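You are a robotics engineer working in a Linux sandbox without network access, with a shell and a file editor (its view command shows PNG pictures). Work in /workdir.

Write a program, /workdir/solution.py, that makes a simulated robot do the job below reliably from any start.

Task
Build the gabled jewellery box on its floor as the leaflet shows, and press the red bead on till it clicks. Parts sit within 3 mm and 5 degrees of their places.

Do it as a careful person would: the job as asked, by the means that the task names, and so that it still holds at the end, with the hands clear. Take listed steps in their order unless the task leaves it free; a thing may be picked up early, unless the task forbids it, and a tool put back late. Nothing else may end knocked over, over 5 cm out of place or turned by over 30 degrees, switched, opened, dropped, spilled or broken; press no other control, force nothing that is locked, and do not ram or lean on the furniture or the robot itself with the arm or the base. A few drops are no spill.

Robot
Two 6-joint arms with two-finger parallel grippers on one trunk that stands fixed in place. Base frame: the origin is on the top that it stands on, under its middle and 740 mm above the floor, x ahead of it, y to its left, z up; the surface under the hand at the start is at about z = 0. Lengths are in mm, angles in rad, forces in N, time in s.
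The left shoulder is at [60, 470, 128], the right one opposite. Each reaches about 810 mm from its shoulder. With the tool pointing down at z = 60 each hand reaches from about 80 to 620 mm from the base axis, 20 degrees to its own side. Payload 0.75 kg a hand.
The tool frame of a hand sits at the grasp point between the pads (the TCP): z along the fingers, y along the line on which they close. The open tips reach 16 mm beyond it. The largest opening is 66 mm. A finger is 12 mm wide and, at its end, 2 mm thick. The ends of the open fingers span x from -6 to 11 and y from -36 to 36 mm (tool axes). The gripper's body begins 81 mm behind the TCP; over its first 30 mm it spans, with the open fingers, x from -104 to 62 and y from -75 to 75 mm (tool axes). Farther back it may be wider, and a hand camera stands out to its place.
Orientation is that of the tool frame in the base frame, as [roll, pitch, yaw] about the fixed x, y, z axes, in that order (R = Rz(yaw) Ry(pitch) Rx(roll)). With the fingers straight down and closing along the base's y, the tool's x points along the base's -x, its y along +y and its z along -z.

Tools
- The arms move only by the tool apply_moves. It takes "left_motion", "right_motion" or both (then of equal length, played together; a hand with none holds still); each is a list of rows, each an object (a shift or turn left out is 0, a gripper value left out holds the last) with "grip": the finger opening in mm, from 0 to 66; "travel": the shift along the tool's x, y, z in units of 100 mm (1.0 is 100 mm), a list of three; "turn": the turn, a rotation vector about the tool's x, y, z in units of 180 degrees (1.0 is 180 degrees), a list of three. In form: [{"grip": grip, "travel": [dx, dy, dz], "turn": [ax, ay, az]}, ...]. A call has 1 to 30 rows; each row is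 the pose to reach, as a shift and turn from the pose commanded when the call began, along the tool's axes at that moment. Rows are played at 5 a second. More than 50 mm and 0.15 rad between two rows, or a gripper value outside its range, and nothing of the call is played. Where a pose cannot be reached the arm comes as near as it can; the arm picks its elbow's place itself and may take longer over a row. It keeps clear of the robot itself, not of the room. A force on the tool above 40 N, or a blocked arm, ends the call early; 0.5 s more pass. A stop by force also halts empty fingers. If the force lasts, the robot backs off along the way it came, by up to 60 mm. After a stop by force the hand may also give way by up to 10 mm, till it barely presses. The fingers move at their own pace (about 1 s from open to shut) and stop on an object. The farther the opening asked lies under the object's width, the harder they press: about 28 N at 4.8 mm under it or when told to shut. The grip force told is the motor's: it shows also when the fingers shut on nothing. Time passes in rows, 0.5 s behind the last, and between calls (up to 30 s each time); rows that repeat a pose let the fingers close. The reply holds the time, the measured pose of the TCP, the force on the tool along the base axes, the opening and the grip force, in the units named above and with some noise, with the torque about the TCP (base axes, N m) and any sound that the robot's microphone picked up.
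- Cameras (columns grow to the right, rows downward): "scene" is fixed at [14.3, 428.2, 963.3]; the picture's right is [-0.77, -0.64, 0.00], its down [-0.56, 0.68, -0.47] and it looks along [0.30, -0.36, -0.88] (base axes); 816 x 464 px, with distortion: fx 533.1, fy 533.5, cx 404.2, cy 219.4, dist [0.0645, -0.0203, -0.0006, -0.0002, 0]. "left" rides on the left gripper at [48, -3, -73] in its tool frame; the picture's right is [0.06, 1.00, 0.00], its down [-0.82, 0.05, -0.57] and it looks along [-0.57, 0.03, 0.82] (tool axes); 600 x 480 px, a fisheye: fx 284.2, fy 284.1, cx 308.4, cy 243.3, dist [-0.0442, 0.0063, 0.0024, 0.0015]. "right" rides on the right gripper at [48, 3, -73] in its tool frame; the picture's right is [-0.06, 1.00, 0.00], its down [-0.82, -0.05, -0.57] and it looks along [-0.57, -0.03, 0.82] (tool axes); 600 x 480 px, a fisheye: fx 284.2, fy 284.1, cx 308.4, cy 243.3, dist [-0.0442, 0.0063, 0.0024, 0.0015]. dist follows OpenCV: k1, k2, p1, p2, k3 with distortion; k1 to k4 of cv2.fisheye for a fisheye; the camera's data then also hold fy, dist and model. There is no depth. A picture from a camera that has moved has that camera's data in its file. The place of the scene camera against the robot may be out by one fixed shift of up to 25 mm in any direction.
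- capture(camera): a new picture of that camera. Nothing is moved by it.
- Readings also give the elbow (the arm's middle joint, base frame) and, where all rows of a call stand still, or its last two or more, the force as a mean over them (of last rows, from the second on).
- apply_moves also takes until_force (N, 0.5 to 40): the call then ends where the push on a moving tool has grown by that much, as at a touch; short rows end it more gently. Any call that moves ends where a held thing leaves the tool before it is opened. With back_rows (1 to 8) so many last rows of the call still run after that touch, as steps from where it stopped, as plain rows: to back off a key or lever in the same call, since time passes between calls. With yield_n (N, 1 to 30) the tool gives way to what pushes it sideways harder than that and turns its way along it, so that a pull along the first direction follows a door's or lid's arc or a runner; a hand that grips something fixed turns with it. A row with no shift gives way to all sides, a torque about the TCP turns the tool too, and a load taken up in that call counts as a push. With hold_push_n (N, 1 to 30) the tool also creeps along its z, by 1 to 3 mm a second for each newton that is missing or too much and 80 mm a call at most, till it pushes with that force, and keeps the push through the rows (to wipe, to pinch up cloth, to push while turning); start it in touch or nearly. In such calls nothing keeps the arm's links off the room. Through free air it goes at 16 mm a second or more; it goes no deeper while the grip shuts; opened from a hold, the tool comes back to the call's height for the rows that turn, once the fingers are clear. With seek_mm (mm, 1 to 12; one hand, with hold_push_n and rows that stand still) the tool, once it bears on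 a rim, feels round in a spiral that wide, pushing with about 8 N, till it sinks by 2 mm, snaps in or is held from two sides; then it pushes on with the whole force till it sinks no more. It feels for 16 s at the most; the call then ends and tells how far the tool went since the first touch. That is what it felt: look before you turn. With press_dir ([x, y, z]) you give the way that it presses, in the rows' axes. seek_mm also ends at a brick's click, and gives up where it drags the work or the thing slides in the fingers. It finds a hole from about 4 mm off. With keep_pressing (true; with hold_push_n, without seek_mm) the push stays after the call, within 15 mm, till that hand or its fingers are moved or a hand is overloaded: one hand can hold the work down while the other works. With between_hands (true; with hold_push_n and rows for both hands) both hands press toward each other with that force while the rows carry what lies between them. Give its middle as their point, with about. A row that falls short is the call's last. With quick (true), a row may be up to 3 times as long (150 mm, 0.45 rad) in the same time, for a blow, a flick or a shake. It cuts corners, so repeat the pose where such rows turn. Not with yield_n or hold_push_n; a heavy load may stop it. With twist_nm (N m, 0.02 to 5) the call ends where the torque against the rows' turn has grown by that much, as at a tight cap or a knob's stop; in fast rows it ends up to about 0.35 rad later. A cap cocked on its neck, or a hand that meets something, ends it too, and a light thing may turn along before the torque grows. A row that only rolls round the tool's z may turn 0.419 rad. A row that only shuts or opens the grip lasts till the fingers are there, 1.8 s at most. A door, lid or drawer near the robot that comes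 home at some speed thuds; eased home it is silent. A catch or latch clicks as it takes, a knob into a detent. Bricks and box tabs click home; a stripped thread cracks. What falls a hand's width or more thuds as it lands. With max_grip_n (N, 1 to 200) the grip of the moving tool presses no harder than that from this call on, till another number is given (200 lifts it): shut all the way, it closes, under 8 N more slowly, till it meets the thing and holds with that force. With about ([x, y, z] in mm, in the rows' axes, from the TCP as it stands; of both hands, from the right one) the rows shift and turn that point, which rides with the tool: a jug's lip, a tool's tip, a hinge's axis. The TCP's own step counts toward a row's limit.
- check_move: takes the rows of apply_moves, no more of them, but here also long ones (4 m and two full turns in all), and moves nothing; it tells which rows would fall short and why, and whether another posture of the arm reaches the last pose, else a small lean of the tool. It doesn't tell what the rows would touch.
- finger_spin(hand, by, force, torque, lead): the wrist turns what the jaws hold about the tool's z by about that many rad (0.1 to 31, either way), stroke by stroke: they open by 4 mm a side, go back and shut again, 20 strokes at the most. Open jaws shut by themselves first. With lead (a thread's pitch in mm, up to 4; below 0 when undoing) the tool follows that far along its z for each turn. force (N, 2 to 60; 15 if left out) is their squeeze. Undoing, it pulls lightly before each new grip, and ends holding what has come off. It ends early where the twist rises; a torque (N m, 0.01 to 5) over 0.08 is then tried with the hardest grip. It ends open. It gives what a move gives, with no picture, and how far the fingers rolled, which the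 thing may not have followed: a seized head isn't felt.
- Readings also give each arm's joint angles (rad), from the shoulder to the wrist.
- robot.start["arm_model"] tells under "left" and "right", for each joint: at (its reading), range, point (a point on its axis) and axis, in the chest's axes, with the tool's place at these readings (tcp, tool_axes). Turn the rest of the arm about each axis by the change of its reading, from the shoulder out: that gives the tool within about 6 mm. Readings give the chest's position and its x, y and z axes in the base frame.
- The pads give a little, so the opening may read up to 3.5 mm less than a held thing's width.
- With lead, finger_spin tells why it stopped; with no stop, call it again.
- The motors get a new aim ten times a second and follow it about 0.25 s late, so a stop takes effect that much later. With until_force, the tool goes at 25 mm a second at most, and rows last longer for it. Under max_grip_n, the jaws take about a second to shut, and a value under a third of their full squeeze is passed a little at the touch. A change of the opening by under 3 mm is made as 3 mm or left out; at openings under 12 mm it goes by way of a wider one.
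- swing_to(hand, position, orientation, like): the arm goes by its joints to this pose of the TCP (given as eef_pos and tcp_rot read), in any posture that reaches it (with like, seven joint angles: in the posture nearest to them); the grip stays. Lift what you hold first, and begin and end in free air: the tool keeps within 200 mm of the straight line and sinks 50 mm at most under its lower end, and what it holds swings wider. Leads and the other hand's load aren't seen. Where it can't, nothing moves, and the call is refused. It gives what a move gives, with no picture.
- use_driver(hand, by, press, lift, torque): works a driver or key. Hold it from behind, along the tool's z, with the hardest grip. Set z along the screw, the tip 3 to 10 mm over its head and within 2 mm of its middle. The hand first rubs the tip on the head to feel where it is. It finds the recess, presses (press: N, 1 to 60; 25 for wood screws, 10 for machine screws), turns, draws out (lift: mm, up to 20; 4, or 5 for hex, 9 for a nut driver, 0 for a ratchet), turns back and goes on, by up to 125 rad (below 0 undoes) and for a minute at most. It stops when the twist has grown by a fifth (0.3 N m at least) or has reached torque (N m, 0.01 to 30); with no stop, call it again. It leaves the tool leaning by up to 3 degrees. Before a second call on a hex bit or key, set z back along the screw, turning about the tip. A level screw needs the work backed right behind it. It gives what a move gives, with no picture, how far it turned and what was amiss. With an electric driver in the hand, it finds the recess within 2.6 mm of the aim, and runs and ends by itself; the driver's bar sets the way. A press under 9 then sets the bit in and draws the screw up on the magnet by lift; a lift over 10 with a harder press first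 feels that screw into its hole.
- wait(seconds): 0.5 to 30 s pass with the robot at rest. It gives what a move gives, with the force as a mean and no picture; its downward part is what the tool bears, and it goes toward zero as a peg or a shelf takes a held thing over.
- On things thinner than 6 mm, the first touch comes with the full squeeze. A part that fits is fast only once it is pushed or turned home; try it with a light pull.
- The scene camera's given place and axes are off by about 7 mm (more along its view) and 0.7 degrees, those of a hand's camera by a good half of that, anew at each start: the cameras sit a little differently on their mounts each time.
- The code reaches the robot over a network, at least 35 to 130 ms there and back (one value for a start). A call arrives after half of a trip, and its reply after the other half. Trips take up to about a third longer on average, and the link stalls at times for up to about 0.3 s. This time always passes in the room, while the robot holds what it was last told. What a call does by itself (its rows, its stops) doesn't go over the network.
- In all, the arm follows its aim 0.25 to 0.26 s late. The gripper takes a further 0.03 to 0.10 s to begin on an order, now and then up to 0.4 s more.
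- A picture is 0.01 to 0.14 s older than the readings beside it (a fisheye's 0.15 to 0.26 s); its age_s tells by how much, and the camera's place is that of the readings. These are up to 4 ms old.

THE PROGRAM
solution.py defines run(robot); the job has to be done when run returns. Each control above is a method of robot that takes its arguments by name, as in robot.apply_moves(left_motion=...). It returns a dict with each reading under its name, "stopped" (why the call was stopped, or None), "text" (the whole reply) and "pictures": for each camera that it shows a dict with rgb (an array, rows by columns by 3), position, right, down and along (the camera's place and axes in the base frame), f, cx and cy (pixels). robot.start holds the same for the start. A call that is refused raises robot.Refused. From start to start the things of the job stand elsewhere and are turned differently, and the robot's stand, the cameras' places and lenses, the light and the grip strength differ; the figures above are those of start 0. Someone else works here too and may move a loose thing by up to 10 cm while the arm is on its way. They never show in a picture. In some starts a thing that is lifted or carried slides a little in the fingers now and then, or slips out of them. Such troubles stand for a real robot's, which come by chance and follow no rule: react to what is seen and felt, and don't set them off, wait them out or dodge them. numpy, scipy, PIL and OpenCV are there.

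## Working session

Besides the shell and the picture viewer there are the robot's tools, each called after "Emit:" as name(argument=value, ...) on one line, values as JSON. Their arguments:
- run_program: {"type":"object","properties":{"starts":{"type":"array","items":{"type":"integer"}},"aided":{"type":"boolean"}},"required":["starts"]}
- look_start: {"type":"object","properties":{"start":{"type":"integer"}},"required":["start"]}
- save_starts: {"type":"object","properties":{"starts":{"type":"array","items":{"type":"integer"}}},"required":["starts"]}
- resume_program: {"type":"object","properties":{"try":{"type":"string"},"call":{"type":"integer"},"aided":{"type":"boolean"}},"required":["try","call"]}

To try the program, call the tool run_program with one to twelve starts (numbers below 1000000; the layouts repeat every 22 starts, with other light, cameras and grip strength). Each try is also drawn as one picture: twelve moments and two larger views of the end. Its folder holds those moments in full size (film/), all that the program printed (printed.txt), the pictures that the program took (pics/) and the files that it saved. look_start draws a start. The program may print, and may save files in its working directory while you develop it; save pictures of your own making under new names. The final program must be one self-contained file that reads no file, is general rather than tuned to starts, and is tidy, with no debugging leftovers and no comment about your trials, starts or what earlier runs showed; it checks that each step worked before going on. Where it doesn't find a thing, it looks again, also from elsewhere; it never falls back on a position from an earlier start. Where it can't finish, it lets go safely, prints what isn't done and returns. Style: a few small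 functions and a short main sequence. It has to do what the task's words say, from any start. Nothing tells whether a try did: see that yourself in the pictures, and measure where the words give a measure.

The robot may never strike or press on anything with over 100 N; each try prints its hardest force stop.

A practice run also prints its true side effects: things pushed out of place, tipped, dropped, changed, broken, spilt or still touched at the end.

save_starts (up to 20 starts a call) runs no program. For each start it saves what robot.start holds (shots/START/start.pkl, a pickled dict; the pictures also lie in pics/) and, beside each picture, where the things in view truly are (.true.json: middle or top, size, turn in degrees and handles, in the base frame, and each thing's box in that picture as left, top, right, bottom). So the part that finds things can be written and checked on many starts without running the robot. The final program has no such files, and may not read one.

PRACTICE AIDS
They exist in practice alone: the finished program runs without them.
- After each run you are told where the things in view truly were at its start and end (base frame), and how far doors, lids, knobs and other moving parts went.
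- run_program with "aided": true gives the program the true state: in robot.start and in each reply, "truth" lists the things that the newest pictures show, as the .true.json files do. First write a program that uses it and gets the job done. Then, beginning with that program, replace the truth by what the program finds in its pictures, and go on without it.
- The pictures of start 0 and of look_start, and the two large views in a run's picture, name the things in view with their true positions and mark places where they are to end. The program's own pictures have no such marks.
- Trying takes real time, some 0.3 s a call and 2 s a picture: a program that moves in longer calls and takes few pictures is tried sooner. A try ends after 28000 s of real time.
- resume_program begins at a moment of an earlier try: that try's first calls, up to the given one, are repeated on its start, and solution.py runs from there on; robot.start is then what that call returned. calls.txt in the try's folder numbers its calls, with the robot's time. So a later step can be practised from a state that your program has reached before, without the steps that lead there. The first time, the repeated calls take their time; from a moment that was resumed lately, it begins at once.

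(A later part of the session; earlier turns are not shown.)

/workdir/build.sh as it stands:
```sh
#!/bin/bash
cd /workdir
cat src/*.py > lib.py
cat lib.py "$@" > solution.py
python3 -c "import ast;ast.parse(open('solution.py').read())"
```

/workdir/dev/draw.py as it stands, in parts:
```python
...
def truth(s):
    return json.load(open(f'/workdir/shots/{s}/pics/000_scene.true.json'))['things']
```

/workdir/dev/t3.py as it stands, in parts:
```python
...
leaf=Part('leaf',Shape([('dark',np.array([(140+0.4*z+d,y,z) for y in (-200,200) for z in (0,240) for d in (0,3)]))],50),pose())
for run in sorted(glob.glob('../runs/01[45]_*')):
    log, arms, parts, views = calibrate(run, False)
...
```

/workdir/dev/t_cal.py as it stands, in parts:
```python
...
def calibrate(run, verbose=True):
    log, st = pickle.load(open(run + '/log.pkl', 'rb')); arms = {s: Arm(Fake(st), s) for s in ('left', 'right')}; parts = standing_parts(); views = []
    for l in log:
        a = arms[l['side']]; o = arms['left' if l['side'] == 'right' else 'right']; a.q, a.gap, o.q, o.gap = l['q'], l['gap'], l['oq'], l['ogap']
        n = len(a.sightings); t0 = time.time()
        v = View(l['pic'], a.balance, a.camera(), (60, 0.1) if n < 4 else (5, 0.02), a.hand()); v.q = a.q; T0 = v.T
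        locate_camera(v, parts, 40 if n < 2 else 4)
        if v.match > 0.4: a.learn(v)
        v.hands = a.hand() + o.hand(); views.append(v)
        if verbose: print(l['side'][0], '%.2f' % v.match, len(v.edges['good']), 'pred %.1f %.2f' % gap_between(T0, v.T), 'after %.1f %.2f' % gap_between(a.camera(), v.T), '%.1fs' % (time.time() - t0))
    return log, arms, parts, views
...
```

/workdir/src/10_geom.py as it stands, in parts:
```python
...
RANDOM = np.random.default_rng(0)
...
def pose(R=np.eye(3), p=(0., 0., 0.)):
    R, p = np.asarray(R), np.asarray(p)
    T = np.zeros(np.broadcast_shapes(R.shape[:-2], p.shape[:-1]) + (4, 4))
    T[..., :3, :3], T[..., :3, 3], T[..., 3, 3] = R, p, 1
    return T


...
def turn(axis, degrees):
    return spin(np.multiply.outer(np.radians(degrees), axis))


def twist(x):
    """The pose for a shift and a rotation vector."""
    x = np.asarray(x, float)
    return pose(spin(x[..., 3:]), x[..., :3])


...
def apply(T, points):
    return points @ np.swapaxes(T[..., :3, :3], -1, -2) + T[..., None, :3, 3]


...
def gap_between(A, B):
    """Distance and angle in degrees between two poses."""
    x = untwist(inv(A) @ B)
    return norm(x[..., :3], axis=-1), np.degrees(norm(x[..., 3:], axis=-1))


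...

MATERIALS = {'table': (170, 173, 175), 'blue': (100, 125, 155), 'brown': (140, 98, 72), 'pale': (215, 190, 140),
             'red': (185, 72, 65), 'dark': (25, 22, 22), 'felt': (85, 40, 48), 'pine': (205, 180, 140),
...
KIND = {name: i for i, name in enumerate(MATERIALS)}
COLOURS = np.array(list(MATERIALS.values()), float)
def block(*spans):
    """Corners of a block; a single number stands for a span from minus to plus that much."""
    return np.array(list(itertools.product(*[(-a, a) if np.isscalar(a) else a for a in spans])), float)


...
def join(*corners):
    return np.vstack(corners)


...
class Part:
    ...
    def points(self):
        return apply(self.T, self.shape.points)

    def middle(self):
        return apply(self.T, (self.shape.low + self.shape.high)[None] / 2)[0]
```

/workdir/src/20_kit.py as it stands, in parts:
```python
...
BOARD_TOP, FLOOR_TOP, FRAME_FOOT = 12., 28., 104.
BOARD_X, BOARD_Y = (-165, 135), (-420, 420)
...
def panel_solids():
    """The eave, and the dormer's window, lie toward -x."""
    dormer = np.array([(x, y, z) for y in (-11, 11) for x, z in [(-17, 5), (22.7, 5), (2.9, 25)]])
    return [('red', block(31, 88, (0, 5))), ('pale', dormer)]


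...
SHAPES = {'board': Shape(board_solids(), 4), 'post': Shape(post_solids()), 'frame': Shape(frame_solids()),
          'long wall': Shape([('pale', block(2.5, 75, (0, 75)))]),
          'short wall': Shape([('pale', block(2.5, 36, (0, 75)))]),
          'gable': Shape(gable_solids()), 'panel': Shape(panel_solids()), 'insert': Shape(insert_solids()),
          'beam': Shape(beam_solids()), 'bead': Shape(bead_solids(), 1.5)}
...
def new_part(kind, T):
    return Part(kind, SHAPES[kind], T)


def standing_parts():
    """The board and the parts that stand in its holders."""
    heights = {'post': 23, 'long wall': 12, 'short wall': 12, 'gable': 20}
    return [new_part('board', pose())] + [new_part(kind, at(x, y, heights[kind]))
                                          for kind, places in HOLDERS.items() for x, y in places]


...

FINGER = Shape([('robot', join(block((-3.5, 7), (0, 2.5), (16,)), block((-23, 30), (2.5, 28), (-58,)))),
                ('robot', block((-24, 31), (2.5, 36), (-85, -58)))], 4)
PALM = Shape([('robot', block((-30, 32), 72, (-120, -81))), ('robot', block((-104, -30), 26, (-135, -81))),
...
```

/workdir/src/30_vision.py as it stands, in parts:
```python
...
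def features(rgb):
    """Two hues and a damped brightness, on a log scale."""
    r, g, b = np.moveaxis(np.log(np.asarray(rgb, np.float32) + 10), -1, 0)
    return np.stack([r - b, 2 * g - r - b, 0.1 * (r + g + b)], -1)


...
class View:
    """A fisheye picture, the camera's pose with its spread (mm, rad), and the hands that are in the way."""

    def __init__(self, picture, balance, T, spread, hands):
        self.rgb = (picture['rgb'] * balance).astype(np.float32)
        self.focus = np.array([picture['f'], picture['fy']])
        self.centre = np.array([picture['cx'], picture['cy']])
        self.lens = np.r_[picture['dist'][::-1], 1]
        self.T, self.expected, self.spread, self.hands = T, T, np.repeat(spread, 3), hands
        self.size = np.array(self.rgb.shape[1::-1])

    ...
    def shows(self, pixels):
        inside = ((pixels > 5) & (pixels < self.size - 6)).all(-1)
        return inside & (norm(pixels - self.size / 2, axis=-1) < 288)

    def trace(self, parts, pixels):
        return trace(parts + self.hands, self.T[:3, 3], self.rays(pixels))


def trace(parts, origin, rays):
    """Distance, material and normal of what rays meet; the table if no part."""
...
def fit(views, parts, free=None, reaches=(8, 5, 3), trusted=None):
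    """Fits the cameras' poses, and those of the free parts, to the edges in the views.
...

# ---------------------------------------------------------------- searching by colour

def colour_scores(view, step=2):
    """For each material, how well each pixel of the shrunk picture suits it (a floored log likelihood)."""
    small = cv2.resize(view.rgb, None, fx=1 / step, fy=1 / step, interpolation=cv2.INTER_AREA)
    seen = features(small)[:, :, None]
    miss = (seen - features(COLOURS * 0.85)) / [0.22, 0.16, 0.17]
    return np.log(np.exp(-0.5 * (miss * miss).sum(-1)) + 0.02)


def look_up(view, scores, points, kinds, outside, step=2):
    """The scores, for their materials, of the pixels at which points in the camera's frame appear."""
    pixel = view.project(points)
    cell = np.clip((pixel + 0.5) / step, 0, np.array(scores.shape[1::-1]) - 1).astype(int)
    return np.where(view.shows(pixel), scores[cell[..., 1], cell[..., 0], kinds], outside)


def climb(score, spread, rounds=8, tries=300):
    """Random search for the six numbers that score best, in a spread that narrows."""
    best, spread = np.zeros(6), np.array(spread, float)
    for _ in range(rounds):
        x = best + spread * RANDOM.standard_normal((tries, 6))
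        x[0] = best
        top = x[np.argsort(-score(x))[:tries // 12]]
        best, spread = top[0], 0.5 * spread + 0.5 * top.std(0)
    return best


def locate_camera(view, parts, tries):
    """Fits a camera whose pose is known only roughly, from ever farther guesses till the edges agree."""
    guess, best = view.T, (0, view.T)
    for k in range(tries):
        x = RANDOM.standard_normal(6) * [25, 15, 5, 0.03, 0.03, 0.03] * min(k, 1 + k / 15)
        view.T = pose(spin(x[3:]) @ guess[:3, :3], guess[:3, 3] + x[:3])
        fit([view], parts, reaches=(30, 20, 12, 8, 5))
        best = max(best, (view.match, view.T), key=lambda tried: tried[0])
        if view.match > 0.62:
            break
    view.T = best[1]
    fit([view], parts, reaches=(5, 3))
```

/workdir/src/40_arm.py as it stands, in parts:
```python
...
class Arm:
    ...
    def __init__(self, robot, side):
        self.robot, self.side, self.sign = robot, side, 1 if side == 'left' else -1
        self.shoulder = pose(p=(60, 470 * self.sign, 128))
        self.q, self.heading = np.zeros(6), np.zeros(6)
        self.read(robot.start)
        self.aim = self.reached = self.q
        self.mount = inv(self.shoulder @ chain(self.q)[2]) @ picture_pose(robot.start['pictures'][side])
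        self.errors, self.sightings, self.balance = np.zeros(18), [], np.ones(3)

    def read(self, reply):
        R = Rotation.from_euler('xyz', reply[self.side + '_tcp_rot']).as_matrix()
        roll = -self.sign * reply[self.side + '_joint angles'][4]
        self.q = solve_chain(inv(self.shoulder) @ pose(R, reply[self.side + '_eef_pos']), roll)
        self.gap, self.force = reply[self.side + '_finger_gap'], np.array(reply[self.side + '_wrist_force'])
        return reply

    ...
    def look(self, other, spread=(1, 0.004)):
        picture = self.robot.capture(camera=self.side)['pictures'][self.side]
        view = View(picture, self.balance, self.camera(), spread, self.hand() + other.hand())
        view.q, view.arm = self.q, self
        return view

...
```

View /workdir/my/a.png

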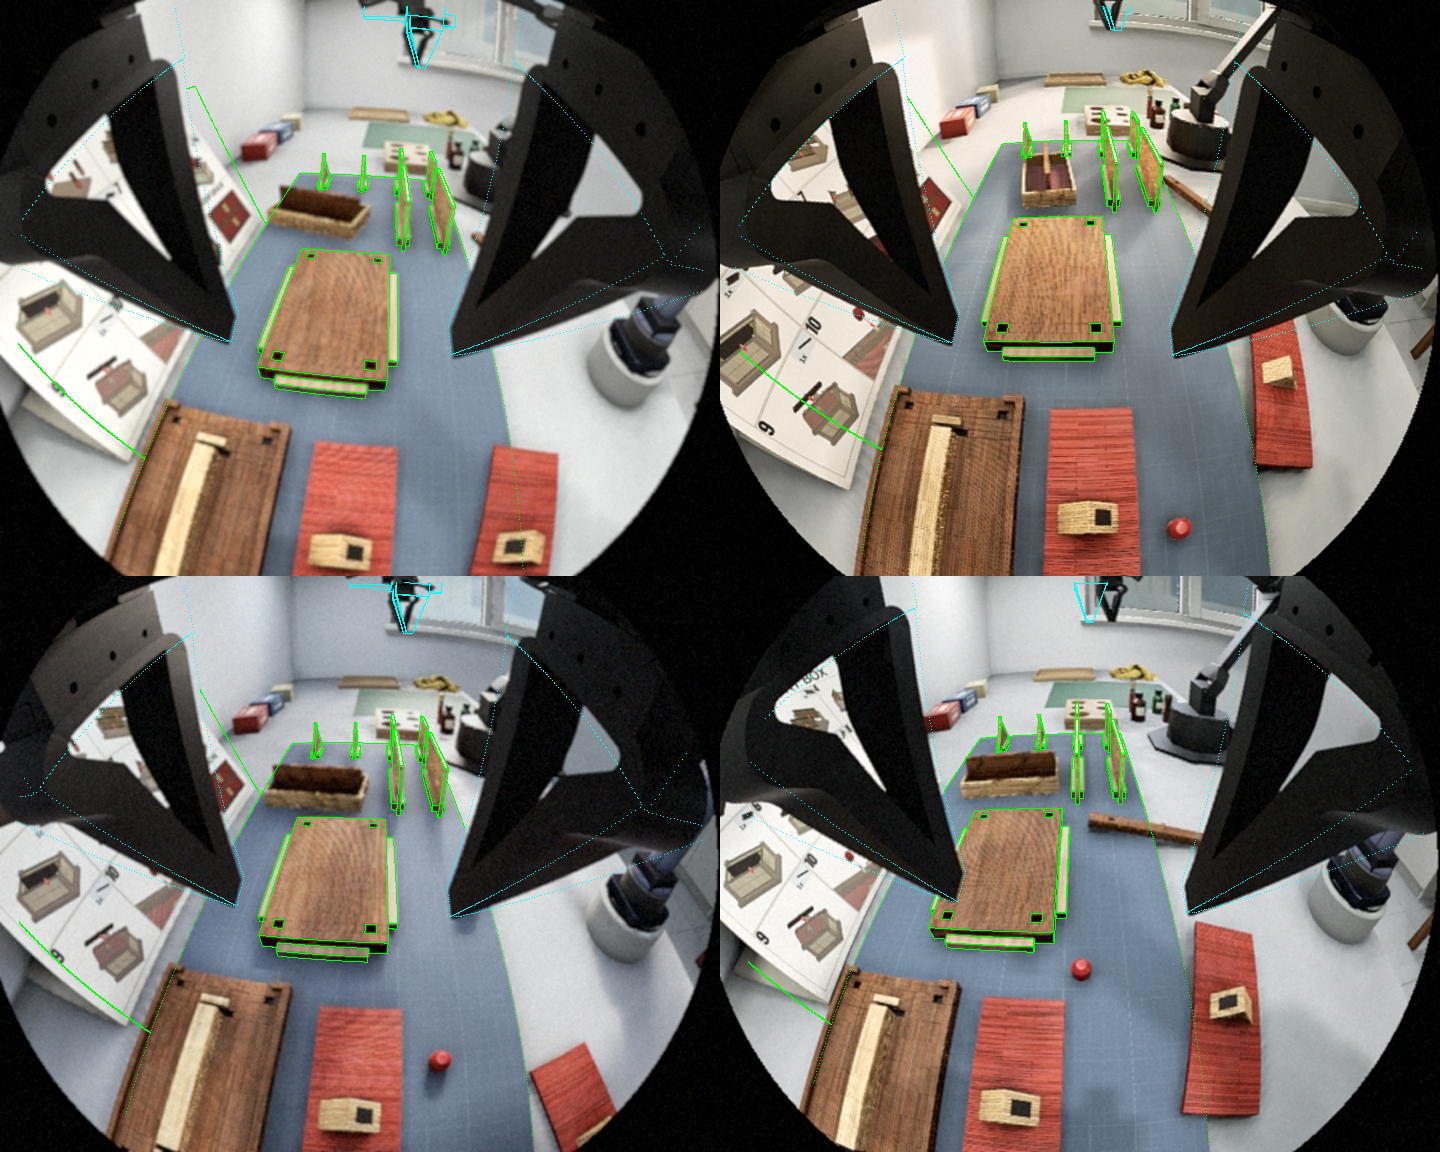

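```bash
cd /workdir && python3 - <<'EOF'
p='/workdir/src/10_geom.py'; s=open(p).read()
a=s.index('MATERIALS = '); b=s.index('KIND = ')
s=s[:a]+'''MATERIALS = {'table': (170, 172, 170), 'blue': (90, 104, 121), 'brown': (150, 102, 70), 'pale': (208, 168, 115),
             'red': (190, 72, 60), 'dark': (25, 22, 22), 'felt': (85, 40, 45), 'pine': (205, 180, 135),
             'edge': (110, 90, 70), 'robot': (35, 35, 33)}
'''+s[b:]
open(p,'w').write(s)
p='/workdir/src/20_kit.py'; s=open(p).read()
s=s.replace("join(block((-3.5, 7), (0, 2.5), (16,)), block((-23, 30), (2.5, 28), (-58,)))","join(block((-3.5, 8), (0, 3), (16,)), block((-23, 33), (2.5, 28), (-58,)))").replace("block((-24, 31), (2.5, 36), (-85, -58))","block((-24, 33), (2.5, 36), (-85, -58))")
s=s.replace("""    return [('red', block(31, 88, (0, 5))), ('pale', dormer)]""","""    window = np.array([(x + d, y, x + 22.3) for x in (-12, -2) for y in (-6, 6) for d in (0, 1)])
    return [('red', block(31, 88, (0, 5))), ('pale', dormer), ('dark', window)]""")
open(p,'w').write(s)
p='/workdir/src/30_vision.py'; s=open(p).read()
s=s.replace("picture, balance, T,","picture, T,").replace("(picture['rgb'] * balance).astype","picture['rgb'].astype")
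a=s.index('# ---------------------------------------------------------------- searching by colour'); b=s.index('def locate_camera')
loc=s[b:]
s=s[:a]+loc+'''# ---------------------------------------------------------------- searching by colour

class Evidence:
    """How much better each material explains the views' pixels than the known parts do."""

    STEP = 2

    def __init__(self, views, parts):
        self.views, self.gains, self.ranges = views, [], []
        for view in views:
            small = cv2.resize(view.rgb, None, fx=1 / self.STEP, fy=1 / self.STEP, interpolation=cv2.INTER_AREA)
            miss = (features(small)[:, :, None] - features(COLOURS * 0.85)) / [0.24, 0.16, 0.17]
            scores = np.log(np.exp(-0.5 * (miss * miss).sum(-1)) + 0.03)
            pixels = (np.indices(small.shape[:2]).reshape(2, -1)[::-1].T + 0.5) * self.STEP - 0.5
            distance, kind, _ = (a.reshape(small.shape[:2] + a.shape[1:]) for a in view.trace(parts, pixels))
            gain = scores - np.take_along_axis(scores, kind[..., None], 2)
            gain[kind == KIND['robot']] = 0
            self.gains.append(gain)
            self.ranges.append(distance)

    def weigh(self, points, kinds, normals):
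        """The gain for each of some surface points, summed over the views that would show it."""
        total = 0
        for view, gain, distance in zip(self.views, self.gains, self.ranges):
            pixel, back = view.pixels(points), view.T[:3, 3] - points
            u, v = np.moveaxis(np.clip(pixel + 0.5, 0, view.size - 1).astype(int) // self.STEP, -1, 0)
            reach = norm(back, axis=-1)
            size = np.maximum((back * normals).sum(-1), 0) / reach * np.minimum(250 / reach, 1)
            total = total + gain[v, u, kinds] * size * (view.shows(pixel) & (reach < distance[v, u] + 6))
        return total

    def score(self, shape, poses, count):
        some = np.linspace(0, len(shape.points) - 1, count).astype(int)
        faces = shape.faces[some]
        normals = shape.planes[faces, :3] @ np.swapaxes(poses[:, :3, :3], 1, 2)
        return self.weigh(apply(poses, shape.points[some]), shape.kinds[faces], normals).mean(1)

    def climb(self, shape, frame, T, spread, rounds=7, tries=120):
        """The best pose near T by a random search that narrows; the spread is along and about a frame's axes."""
        best, spread, own = np.zeros(6), np.array(spread, float), inv(frame) @ T
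        for _ in range(rounds):
            x = best + spread * RANDOM.standard_normal((tries, 6))
            x[0] = best
            top = x[np.argsort(-self.score(shape, frame @ twist(x) @ own, 200))[:tries // 10]]
            best, spread = top[0], 0.5 * spread + 0.5 * top.std(0)
        return frame @ twist(best) @ own

    def guesses(self, shape, attitudes, count):
        """The likeliest poses of a shape that lies somewhere on the table in one of these attitudes."""
        spots = np.mgrid[-330:170:7, -480:480:7, 0:1].reshape(3, -1).T.astype(float)
        spots[:, 2] = ground(spots)
        main = np.bincount(shape.kinds[shape.faces]).argmax()
        spots = spots[np.argsort(-self.weigh(spots + 9 * Z, main, Z))[:250]]
        centred = pose(p=-(shape.low + shape.high) / 2)
        found = []
        for attitude in attitudes:
            lying = pose(turn(Z, np.arange(0, 360, 15)) @ attitude) @ centred
            poses = (pose(p=spots - apply(lying[0], shape.corners)[:, 2].min() * Z)[:, None] @ lying).reshape(-1, 4, 4)
            scores = self.score(shape, poses, 50)
            for _ in range(count):
                best = poses[scores.argmax()]
                found.append((scores.max(), best))
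                away, turned = gap_between(best @ inv(centred), poses @ inv(centred))
                scores[(away < 25) & (turned < 50)] = -np.inf
        return [T for _, T in sorted(found, key=lambda guess: -guess[0])[:2 * count]]


def own_frame(part):
    return pose(p=part.middle())


def search(kind, views, parts, attitudes):
    """Looks for a loose part of this kind among the views; gives the best find and its share of matching edges."""
    evidence, finds = Evidence(views, parts), []
    for T in evidence.guesses(SHAPES[kind], attitudes, 2):
        part = new_part(kind, T)
        part.T = evidence.climb(part.shape, own_frame(part), T, (5, 5, 4, 0.1, 0.1, 0.1))
        quality, = fit(views, parts + [part], {part: (own_frame(part), (5, 5, 5, 0.15, 0.15, 0.15))}, (8, 5, 3))
        finds.append((quality * max(evidence.score(part.shape, part.T[None], 3000)[0], 0), quality, part))
    score, quality, part = max(finds, key=lambda find: find[0])
    return part, quality if score > 0.05 else 0


'''
open(p,'w').write(s)
p='/workdir/src/20_kit.py'; s=open(p).read()
s=s.replace('''def standing_parts():''','''def ground(points):
    """Height of the table, the board or the floor under points."""
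    x, y = points[..., 0], points[..., 1]
    on_board = (BOARD_X[0] < x) & (x < BOARD_X[1]) & (BOARD_Y[0] < y) & (y < BOARD_Y[1])
    return np.where((abs(x) < 56) & (abs(y) < 95), FLOOR_TOP, BOARD_TOP * on_board)


def standing_parts():''')
open(p,'w').write(s)
p='/workdir/src/40_arm.py'; s=open(p).read()
s=s.replace("self.errors, self.sightings, self.balance = np.zeros(18), [], np.ones(3)","self.errors, self.sightings = np.zeros(18), []").replace("picture, self.balance, ","picture, ")
open(p,'w').write(s)
EOF
sed -i 's/a.balance, //' dev/t_cal.py; ./build.sh; cd dev; cat > t4.py <<'EOF'
from t_cal import *
ims=[]
for run in sorted(glob.glob('../runs/01[45]_*')):
    log, arms, parts, views = calibrate(run, False); views=views[:14]; s=int(run.split('start')[1])
    for v in views: v.expected=v.T; v.spread=np.repeat((0.3,0.001),3)
    tr=truth(s); off=np.array([[t['centre'][0]-95,-70,0] for t in tr if 'post' in t['name']]).max(0)
    line=f'{s} min match {min(v.match for v in views):.2f}'; t0=time.time()
    for kind in ('frame','insert','panel','panel','beam','bead'):
        p,q=search(kind,views,parts,[np.eye(3)]+([turn(X,90)] if kind=='bead' else [])); parts.append(p)
        t=min((t for t in tr if t['name'].endswith(kind)),key=lambda t:norm(t['centre']-off-p.middle()))
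        yaw=np.degrees(np.arctan2(p.T[1,0],p.T[0,0]))-90
        line+=f" | {kind} q{q:.2f} e{norm(t['centre']-off-p.middle()):.1f} y{(yaw-t['yaw']+180)%360-180:.0f} t{np.degrees(np.arccos(p.T[2,2])):.0f}/{t['tilt']:.0f}"
    print(line,'%.0fs'%(time.time()-t0))
EOF
python3 t4.py
```

```text
13 min match 0.66 | frame q0.78 e0.4 y-180 t0/0 | insert q0.80 e0.7 y-180 t1/0 | panel q0.93 e0.2 y0 t1/0 | panel q0.88 e0.5 y-0 t1/0 | beam q0.87 e0.6 y180 t0/0 | bead q0.81 e0.8 y173 t86/0 54s
0 min match 0.64 | frame q0.12 e57.8 y-86 t12/0 | insert q0.62 e0.8 y-0 t0/0 | panel q0.93 e0.2 y-0 t1/0 | panel q0.89 e0.5 y-0 t0/0 | beam q0.11 e492.7 y-153 t3/0 | bead q0.23 e218.6 y84 t63/0 50s
12 min match 0.61 | frame q0.76 e0.3 y-180 t0/0 | insert q0.75 e0.7 y-0 t0/0 | panel q0.94 e0.2 y0 t1/0 | panel q0.90 e0.3 y0 t0/0 | beam q0.85 e0.4 y-0 t2/0 | bead q0.88 e0.7 y23 t93/87 47s
15 min match 0.66 | frame q0.78 e0.4 y-180 t0/0 | insert q0.82 e0.5 y180 t0/0 | panel q0.95 e0.1 y0 t1/0 | panel q0.90 e0.6 y0 t0/0 | beam q0.76 e0.9 y-179 t15/15 | bead q0.84 e0.6 y-100 t25/0 48s
16 min match 0.56 | frame q0.68 e0.3 y-180 t0/0 | insert q0.49 e0.6 y-180 t0/0 | panel q0.93 e0.1 y0 t1/0 | panel q0.89 e0.5 y-0 t6/7 | beam q0.90 e0.5 y-179 t7/7 | bead q0.86 e0.7 y-170 t17/0 45s
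18 min match 0.60 | frame q0.75 e0.2 y1 t0/0 | insert q0.77 e1.0 y-180 t1/0 | panel q0.91 e0.1 y0 t1/0 | panel q0.91 e0.5 y1 t1/0 | beam q0.76 e0.2 y179 t10/11 | bead q0.66 e0.3 y46 t93/0 42s
4 min match 0.66 | frame q0.77 e0.3 y-180 t0/0 | insert q0.87 e0.9 y-0 t0/0 | panel q0.93 e0.3 y0 t1/0 | panel q0.91 e0.7 y-0 t8/9 | beam q0.47 e75.5 y180 t7/7 | bead q0.79 e0.7 y-118 t85/0 42s
7 min match 0.66 | frame q0.79 e0.3 y-180 t0/0 | insert q0.76 e0.4 y180 t0/0 | panel q0.94 e0.2 y0 t1/0 | panel q0.86 e0.3 y0 t7/7 | beam q0.84 e0.8 y0 t8/8 | bead q0.21 e566.6 y-20 t42/0 44s
```

```bash
cd /workdir && cat build.sh && wc -l src/*.py dev/*.py && cat src/10_geom.py src/20_kit.py
```

```text
#!/bin/bash
cd /workdir
cat src/*.py > lib.py
cat lib.py "$@" > solution.py
python3 -c "import ast;ast.parse(open('solution.py').read())"
  176 src/10_geom.py
  116 src/20_kit.py
  280 src/30_vision.py
  110 src/40_arm.py
   30 dev/draw.py
    4 dev/t2.py
   17 dev/t3.py
   13 dev/t4.py
   15 dev/t_board.py
   18 dev/t_cal.py
   18 dev/x_cal.py
  797 total
"""Builds the gabled jewellery box and presses its bead on.

The world frame is that of the kit: its origin lies on the table under the middle of the box's floor.
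Each arm calibrates itself against the kit, and each part is measured in the fingers by both hand
cameras before it is put in. Lengths are in mm, angles in rad unless they are named degrees.
"""
import itertools

import cv2
import numpy as np
from numpy.linalg import inv, norm
from scipy.optimize import least_squares
from scipy.spatial import ConvexHull, cKDTree
from scipy.spatial.transform import Rotation

X, Y, Z = np.eye(3)
SIGNS = (-1, 1)
RANDOM = np.random.default_rng(0)


# ---------------------------------------------------------------- poses

def pose(R=np.eye(3), p=(0., 0., 0.)):
    R, p = np.asarray(R), np.asarray(p)
    T = np.zeros(np.broadcast_shapes(R.shape[:-2], p.shape[:-1]) + (4, 4))
    T[..., :3, :3], T[..., :3, 3], T[..., 3, 3] = R, p, 1
    return T


def shifted(T, d):
    return pose(p=d) @ T


def spin(vector):
    vector = np.array(vector, float)
    return Rotation.from_rotvec(vector.reshape(-1, 3)).as_matrix().reshape(vector.shape + (3,))


def turn(axis, degrees):
    return spin(np.multiply.outer(np.radians(degrees), axis))


def twist(x):
    """The pose for a shift and a rotation vector."""
    x = np.asarray(x, float)
    return pose(spin(x[..., 3:]), x[..., :3])


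def untwist(T):
    vector = Rotation.from_matrix(T[..., :3, :3].reshape(-1, 3, 3)).as_rotvec()
    return np.concatenate([T[..., :3, 3], vector.reshape(T.shape[:-2] + (3,))], -1)


def apply(T, points):
    return points @ np.swapaxes(T[..., :3, :3], -1, -2) + T[..., None, :3, 3]


def unit(v):
    return v / (norm(v, axis=-1, keepdims=True) + 1e-12)


def gap_between(A, B):
    """Distance and angle in degrees between two poses."""
    x = untwist(inv(A) @ B)
    return norm(x[..., :3], axis=-1), np.degrees(norm(x[..., 3:], axis=-1))


def between(A, B, shares):
    """Poses along the straight way from A to B."""
    x = np.multiply.outer(shares, untwist(inv(A) @ B))
    return A @ twist(x)


def pointing(azimuth, tilt):
    """A tool's axes, tilted from straight down toward an azimuth, with its camera underneath (degrees)."""
    return turn(Z, azimuth) @ turn(Y, -np.asarray(tilt)) @ np.diag([-1., 1., -1.])


# ---------------------------------------------------------------- shapes

MATERIALS = {'table': (170, 172, 170), 'blue': (90, 104, 121), 'brown': (150, 102, 70), 'pale': (208, 168, 115),
             'red': (190, 72, 60), 'dark': (25, 22, 22), 'felt': (85, 40, 45), 'pine': (205, 180, 135),
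             'edge': (110, 90, 70), 'robot': (35, 35, 33)}
KIND = {name: i for i, name in enumerate(MATERIALS)}
COLOURS = np.array(list(MATERIALS.values()), float)


def block(*spans):
    """Corners of a block; a single number stands for a span from minus to plus that much."""
    return np.array(list(itertools.product(*[(-a, a) if np.isscalar(a) else a for a in spans])), float)


def lathe(*rings, sides=16):
    a = np.arange(sides) * 2 * np.pi / sides
    return np.vstack([np.c_[r * np.cos(a), r * np.sin(a), np.full(sides, z)] for r, z in rings])


def join(*corners):
    return np.vstack(corners)


class Shape:
    """A union of convex solids, each given as (material, corners); 'a/b' is a on top and b at the sides."""

    def __init__(self, solids, spacing=2.5):
        self.corners = np.vstack([corners for _, corners in solids])
        self.low, self.high = self.corners.min(0), self.corners.max(0)
        planes, kinds, edges, self.first, done = [], [], [], [], 0
        for material, corners in solids:
            faces = ConvexHull(corners).equations
            faces = faces[np.unique(faces.round(4) + 0., axis=0, return_index=True)[1]]
            on = np.abs(corners @ faces[:, :3].T + faces[:, 3]) < 1e-3
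            for i, j in itertools.combinations(range(len(corners)), 2):
                shared = np.flatnonzero(on[i] & on[j])
                if len(shared) == 2:
                    edges.append((done + i, done + j, *(len(planes) + shared)))
            self.first.append(len(planes))
            done += len(corners)
            kinds += [KIND[material.split('/')[0 if face[2] > 0.9 else -1]] for face in faces]
            planes += list(faces)
        self.planes, self.kinds, self.edges = np.array(planes), np.array(kinds), np.array(edges)
        self.solid = np.searchsorted(self.first, np.arange(len(planes)), 'right') - 1
        self.points, self.faces = self.skin(solids, spacing)

    def skin(self, solids, spacing):
        """Points spread evenly over the outer surface, and the faces that they lie on."""
        points, faces = [], []
        for f, plane in enumerate(self.planes):
            corners = solids[self.solid[f]][1]
            rim = corners[np.abs(corners @ plane[:3] + plane[3]) < 1e-3]
            centre = rim.mean(0)
            axes = np.linalg.svd(rim - centre)[2][:2]
            flat = (rim - centre) @ axes.T
            steps = [np.linspace(a + 0.2, b - 0.2, int((b - a) / spacing) + 2) for a, b in zip(flat.min(0), flat.max(0))]
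            grid = np.stack(np.meshgrid(*steps), -1).reshape(-1, 2) @ axes + centre
            own = self.planes[self.solid == self.solid[f]]
            grid = grid[(grid @ own[:, :3].T + own[:, 3]).max(1) < 0.01]
            grid = grid[self.depth(grid + 0.05 * plane[:3]) < 0]
            points.append(grid)
            faces += [f] * len(grid)
        return np.vstack(points), np.array(faces)

    def depth(self, points):
        """How deep points lie inside; negative outside."""
        heights = self.planes[:, :3] @ points.T + self.planes[:, 3:]
        return -np.maximum.reduceat(heights, self.first).min(0)

    def cast(self, origin, rays):
        """Distance and face at which rays from one point first meet the shape."""
        distance, face = np.full(len(rays), np.inf), np.zeros(len(rays), int)
        with np.errstate(divide='ignore', invalid='ignore'):
            a, b = (self.low - origin) / rays, (self.high - origin) / rays
            near = np.flatnonzero(np.maximum(np.minimum(a, b).max(1), 0) < np.maximum(a, b).min(1))
            if len(near):
                slope = self.planes[:, :3] @ rays[near].T
                t = -(self.planes[:, :3] @ origin + self.planes[:, 3])[:, None] / slope
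                entries = np.where(slope < 0, t, -np.inf)
                enter = np.maximum.reduceat(entries, self.first)
                leave = np.minimum.reduceat(np.where(slope >= 0, t, np.inf), self.first)
                enter = np.where((enter < leave) & (enter > 0), enter, np.inf)
                distance[near] = enter.min(0)
                face[near] = np.where(self.solid[:, None] == enter.argmin(0), entries, -np.inf).argmax(0)
        return distance, face


class Part:
    def __init__(self, kind, shape, T):
        self.kind, self.shape, self.T = kind, shape, T

    def points(self):
        return apply(self.T, self.shape.points)

    def middle(self):
        return apply(self.T, (self.shape.low + self.shape.high)[None] / 2)[0]


# ---------------------------------------------------------------- the kit

BOARD_TOP, FLOOR_TOP, FRAME_FOOT = 12., 28., 104.
BOARD_X, BOARD_Y = (-165, 135), (-420, 420)
CORNERS = [(i * 41., j * 80.) for j in SIGNS for i in (1, -1)]
HOLDERS = {'post': [(x, 382) for x in (-79, -21, 37, 95)],
           'long wall': [(-75, -205), (-133, -205)],
           'short wall': [(-75, -352), (-133, -352)],
           'gable': [(-5, -352), (70, -352)]}


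def board_solids():
    solids = [('blue/edge', block(BOARD_X, BOARD_Y, (0, BOARD_TOP))), ('brown', block(56, 95, (12, FLOOR_TOP)))]
    solids += [('dark', block(5, 5, (27, 28.02)) + [x, y, 0]) for x, y in CORNERS]
    for s in SIGNS:
        solids += [('pine', block((s * 56.5, s * 65.5), 66.5, (12, 20))),
                   ('pine', block(39.4, (s * 95.5, s * 104.5), (12, 20)))]
    sizes = {'post': (11, 11), 'long wall': (8.8, 60), 'short wall': (8.8, 28.4), 'gable': (8.8, 21.4)}
    for kind, places in HOLDERS.items():
        solids += [('pine', block(*sizes[kind], (12, 23)) + [x, y, 0]) for x, y in places]
    return solids


def post_solids():
    """The origin lies under the shoulder; the grooves face -x and +y."""
    z = (0, 76)
    body = [block((-4, 8), (-8, 4), z), block((-8, -4), (-8, -3.25), z), block((3.25, 8), (4, 8), z),
            block((-8, -3.25), (3.25, 8), z)]
    return [('brown', corners) for corners in body] + [
        ('pale', lathe((3, 76), (3, 82.5), (2, 84))), ('pale', block(4, 4, (-10, 0)))]


def frame_solids():
    solids = [('brown', block(57, 95, (0, 8))), ('pale', block(8, 59, (8, 24)))]
    solids += [('dark', block(4, 4, (7, 8.02)) + [x, y, 0]) for x, y in CORNERS]
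    for s in SIGNS:
        solids += [('brown', block((s * 57, s * 51.7), 95, (8, 14.6))),
                   ('dark', block(16, (s * 59, s * 65), (7, 8.02))),
                   ('pale', block(12, (s * 65, s * 71), (8, 17)))]
        solids += [('brown', block((s * 51.7, s * 42), (e * 89, e * 95), (8, 14.6))) for e in SIGNS]
    return solids


def gable_solids():
    """The origin lies under the shoulder."""
    outline = [(-43.6, 0), (43.6, 0), (-43.6, 3.6), (43.6, 3.6), (0, 47.2)]
    return [('pale', np.array([(x, y, z) for x in (-2.5, 2.5) for y, z in outline])),
            ('pale', block(2.5, 2, (42, 57))), ('pale', block(2.5, 15, (-8, 0)))]


def panel_solids():
    """The eave, and the dormer's window, lie toward -x."""
    dormer = np.array([(x, y, z) for y in (-11, 11) for x, z in [(-17, 5), (22.7, 5), (2.9, 25)]])
    window = np.array([(x + d, y, x + 22.3) for x in (-12, -2) for y in (-6, 6) for d in (0, 1)])
    return [('red', block(31, 88, (0, 5))), ('pale', dormer), ('dark', window)]


def insert_solids():
    solids = [('felt', block(36, 70, (0.1, 3))), ('brown', block(3.5, 66.7, (3, 52)))]
    for s in SIGNS:
        solids += [('pale', block((s * 37, s * 33.2), 70.5, (0, 26))),
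                   ('pale', block(33.2, (s * 70.5, s * 66.7), (0, 26)))]
    return solids


def beam_solids():
    return [('brown', block(8.5, 88, (0, 10.6))), ('pale', lathe((2.5, 10.6), (2.5, 20), (1.8, 21)))] + [
        ('dark', block(3, 3, (9, 10.62)) + [0, s * 62, 0]) for s in SIGNS]


def bead_solids():
    return [('red', lathe((5.5, 0), (8, 4), (8, 12), (5.5, 16))), ('dark', lathe((3, -0.02), (3, 1)))]


SHAPES = {'board': Shape(board_solids(), 4), 'post': Shape(post_solids()), 'frame': Shape(frame_solids()),
          'long wall': Shape([('pale', block(2.5, 75, (0, 75)))]),
          'short wall': Shape([('pale', block(2.5, 36, (0, 75)))]),
          'gable': Shape(gable_solids()), 'panel': Shape(panel_solids()), 'insert': Shape(insert_solids()),
          'beam': Shape(beam_solids()), 'bead': Shape(bead_solids(), 1.5)}


def at(x, y, z, degrees=0):
    return pose(turn(Z, degrees), (x, y, z))


def new_part(kind, T):
    return Part(kind, SHAPES[kind], T)


def ground(points):
    """Height of the table, the board or the floor under points."""
    x, y = points[..., 0], points[..., 1]
    on_board = (BOARD_X[0] < x) & (x < BOARD_X[1]) & (BOARD_Y[0] < y) & (y < BOARD_Y[1])
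    return np.where((abs(x) < 56) & (abs(y) < 95), FLOOR_TOP, BOARD_TOP * on_board)


def standing_parts():
    """The board and the parts that stand in its holders."""
    heights = {'post': 23, 'long wall': 12, 'short wall': 12, 'gable': 20}
    return [new_part('board', pose())] + [new_part(kind, at(x, y, heights[kind]))
                                          for kind, places in HOLDERS.items() for x, y in places]


# ---------------------------------------------------------------- the gripper

FINGER = Shape([('robot', join(block((-3.5, 8), (0, 3), (16,)), block((-23, 33), (2.5, 28), (-58,)))),
                ('robot', block((-24, 33), (2.5, 36), (-85, -58)))], 4)
PALM = Shape([('robot', block((-30, 32), 72, (-120, -81))), ('robot', block((-104, -30), 26, (-135, -81))),
              ('robot', block((32, 62), 11, (-100, -76))), ('robot', block(32, 32, (-230, -120)))], 8)


def hand_parts(tool, gap):
    return [Part('robot', FINGER, tool @ pose(np.diag([1., s, 1.]), (0, s * gap / 2, 0))) for s in SIGNS] + [
        Part('robot', PALM, tool)]
```

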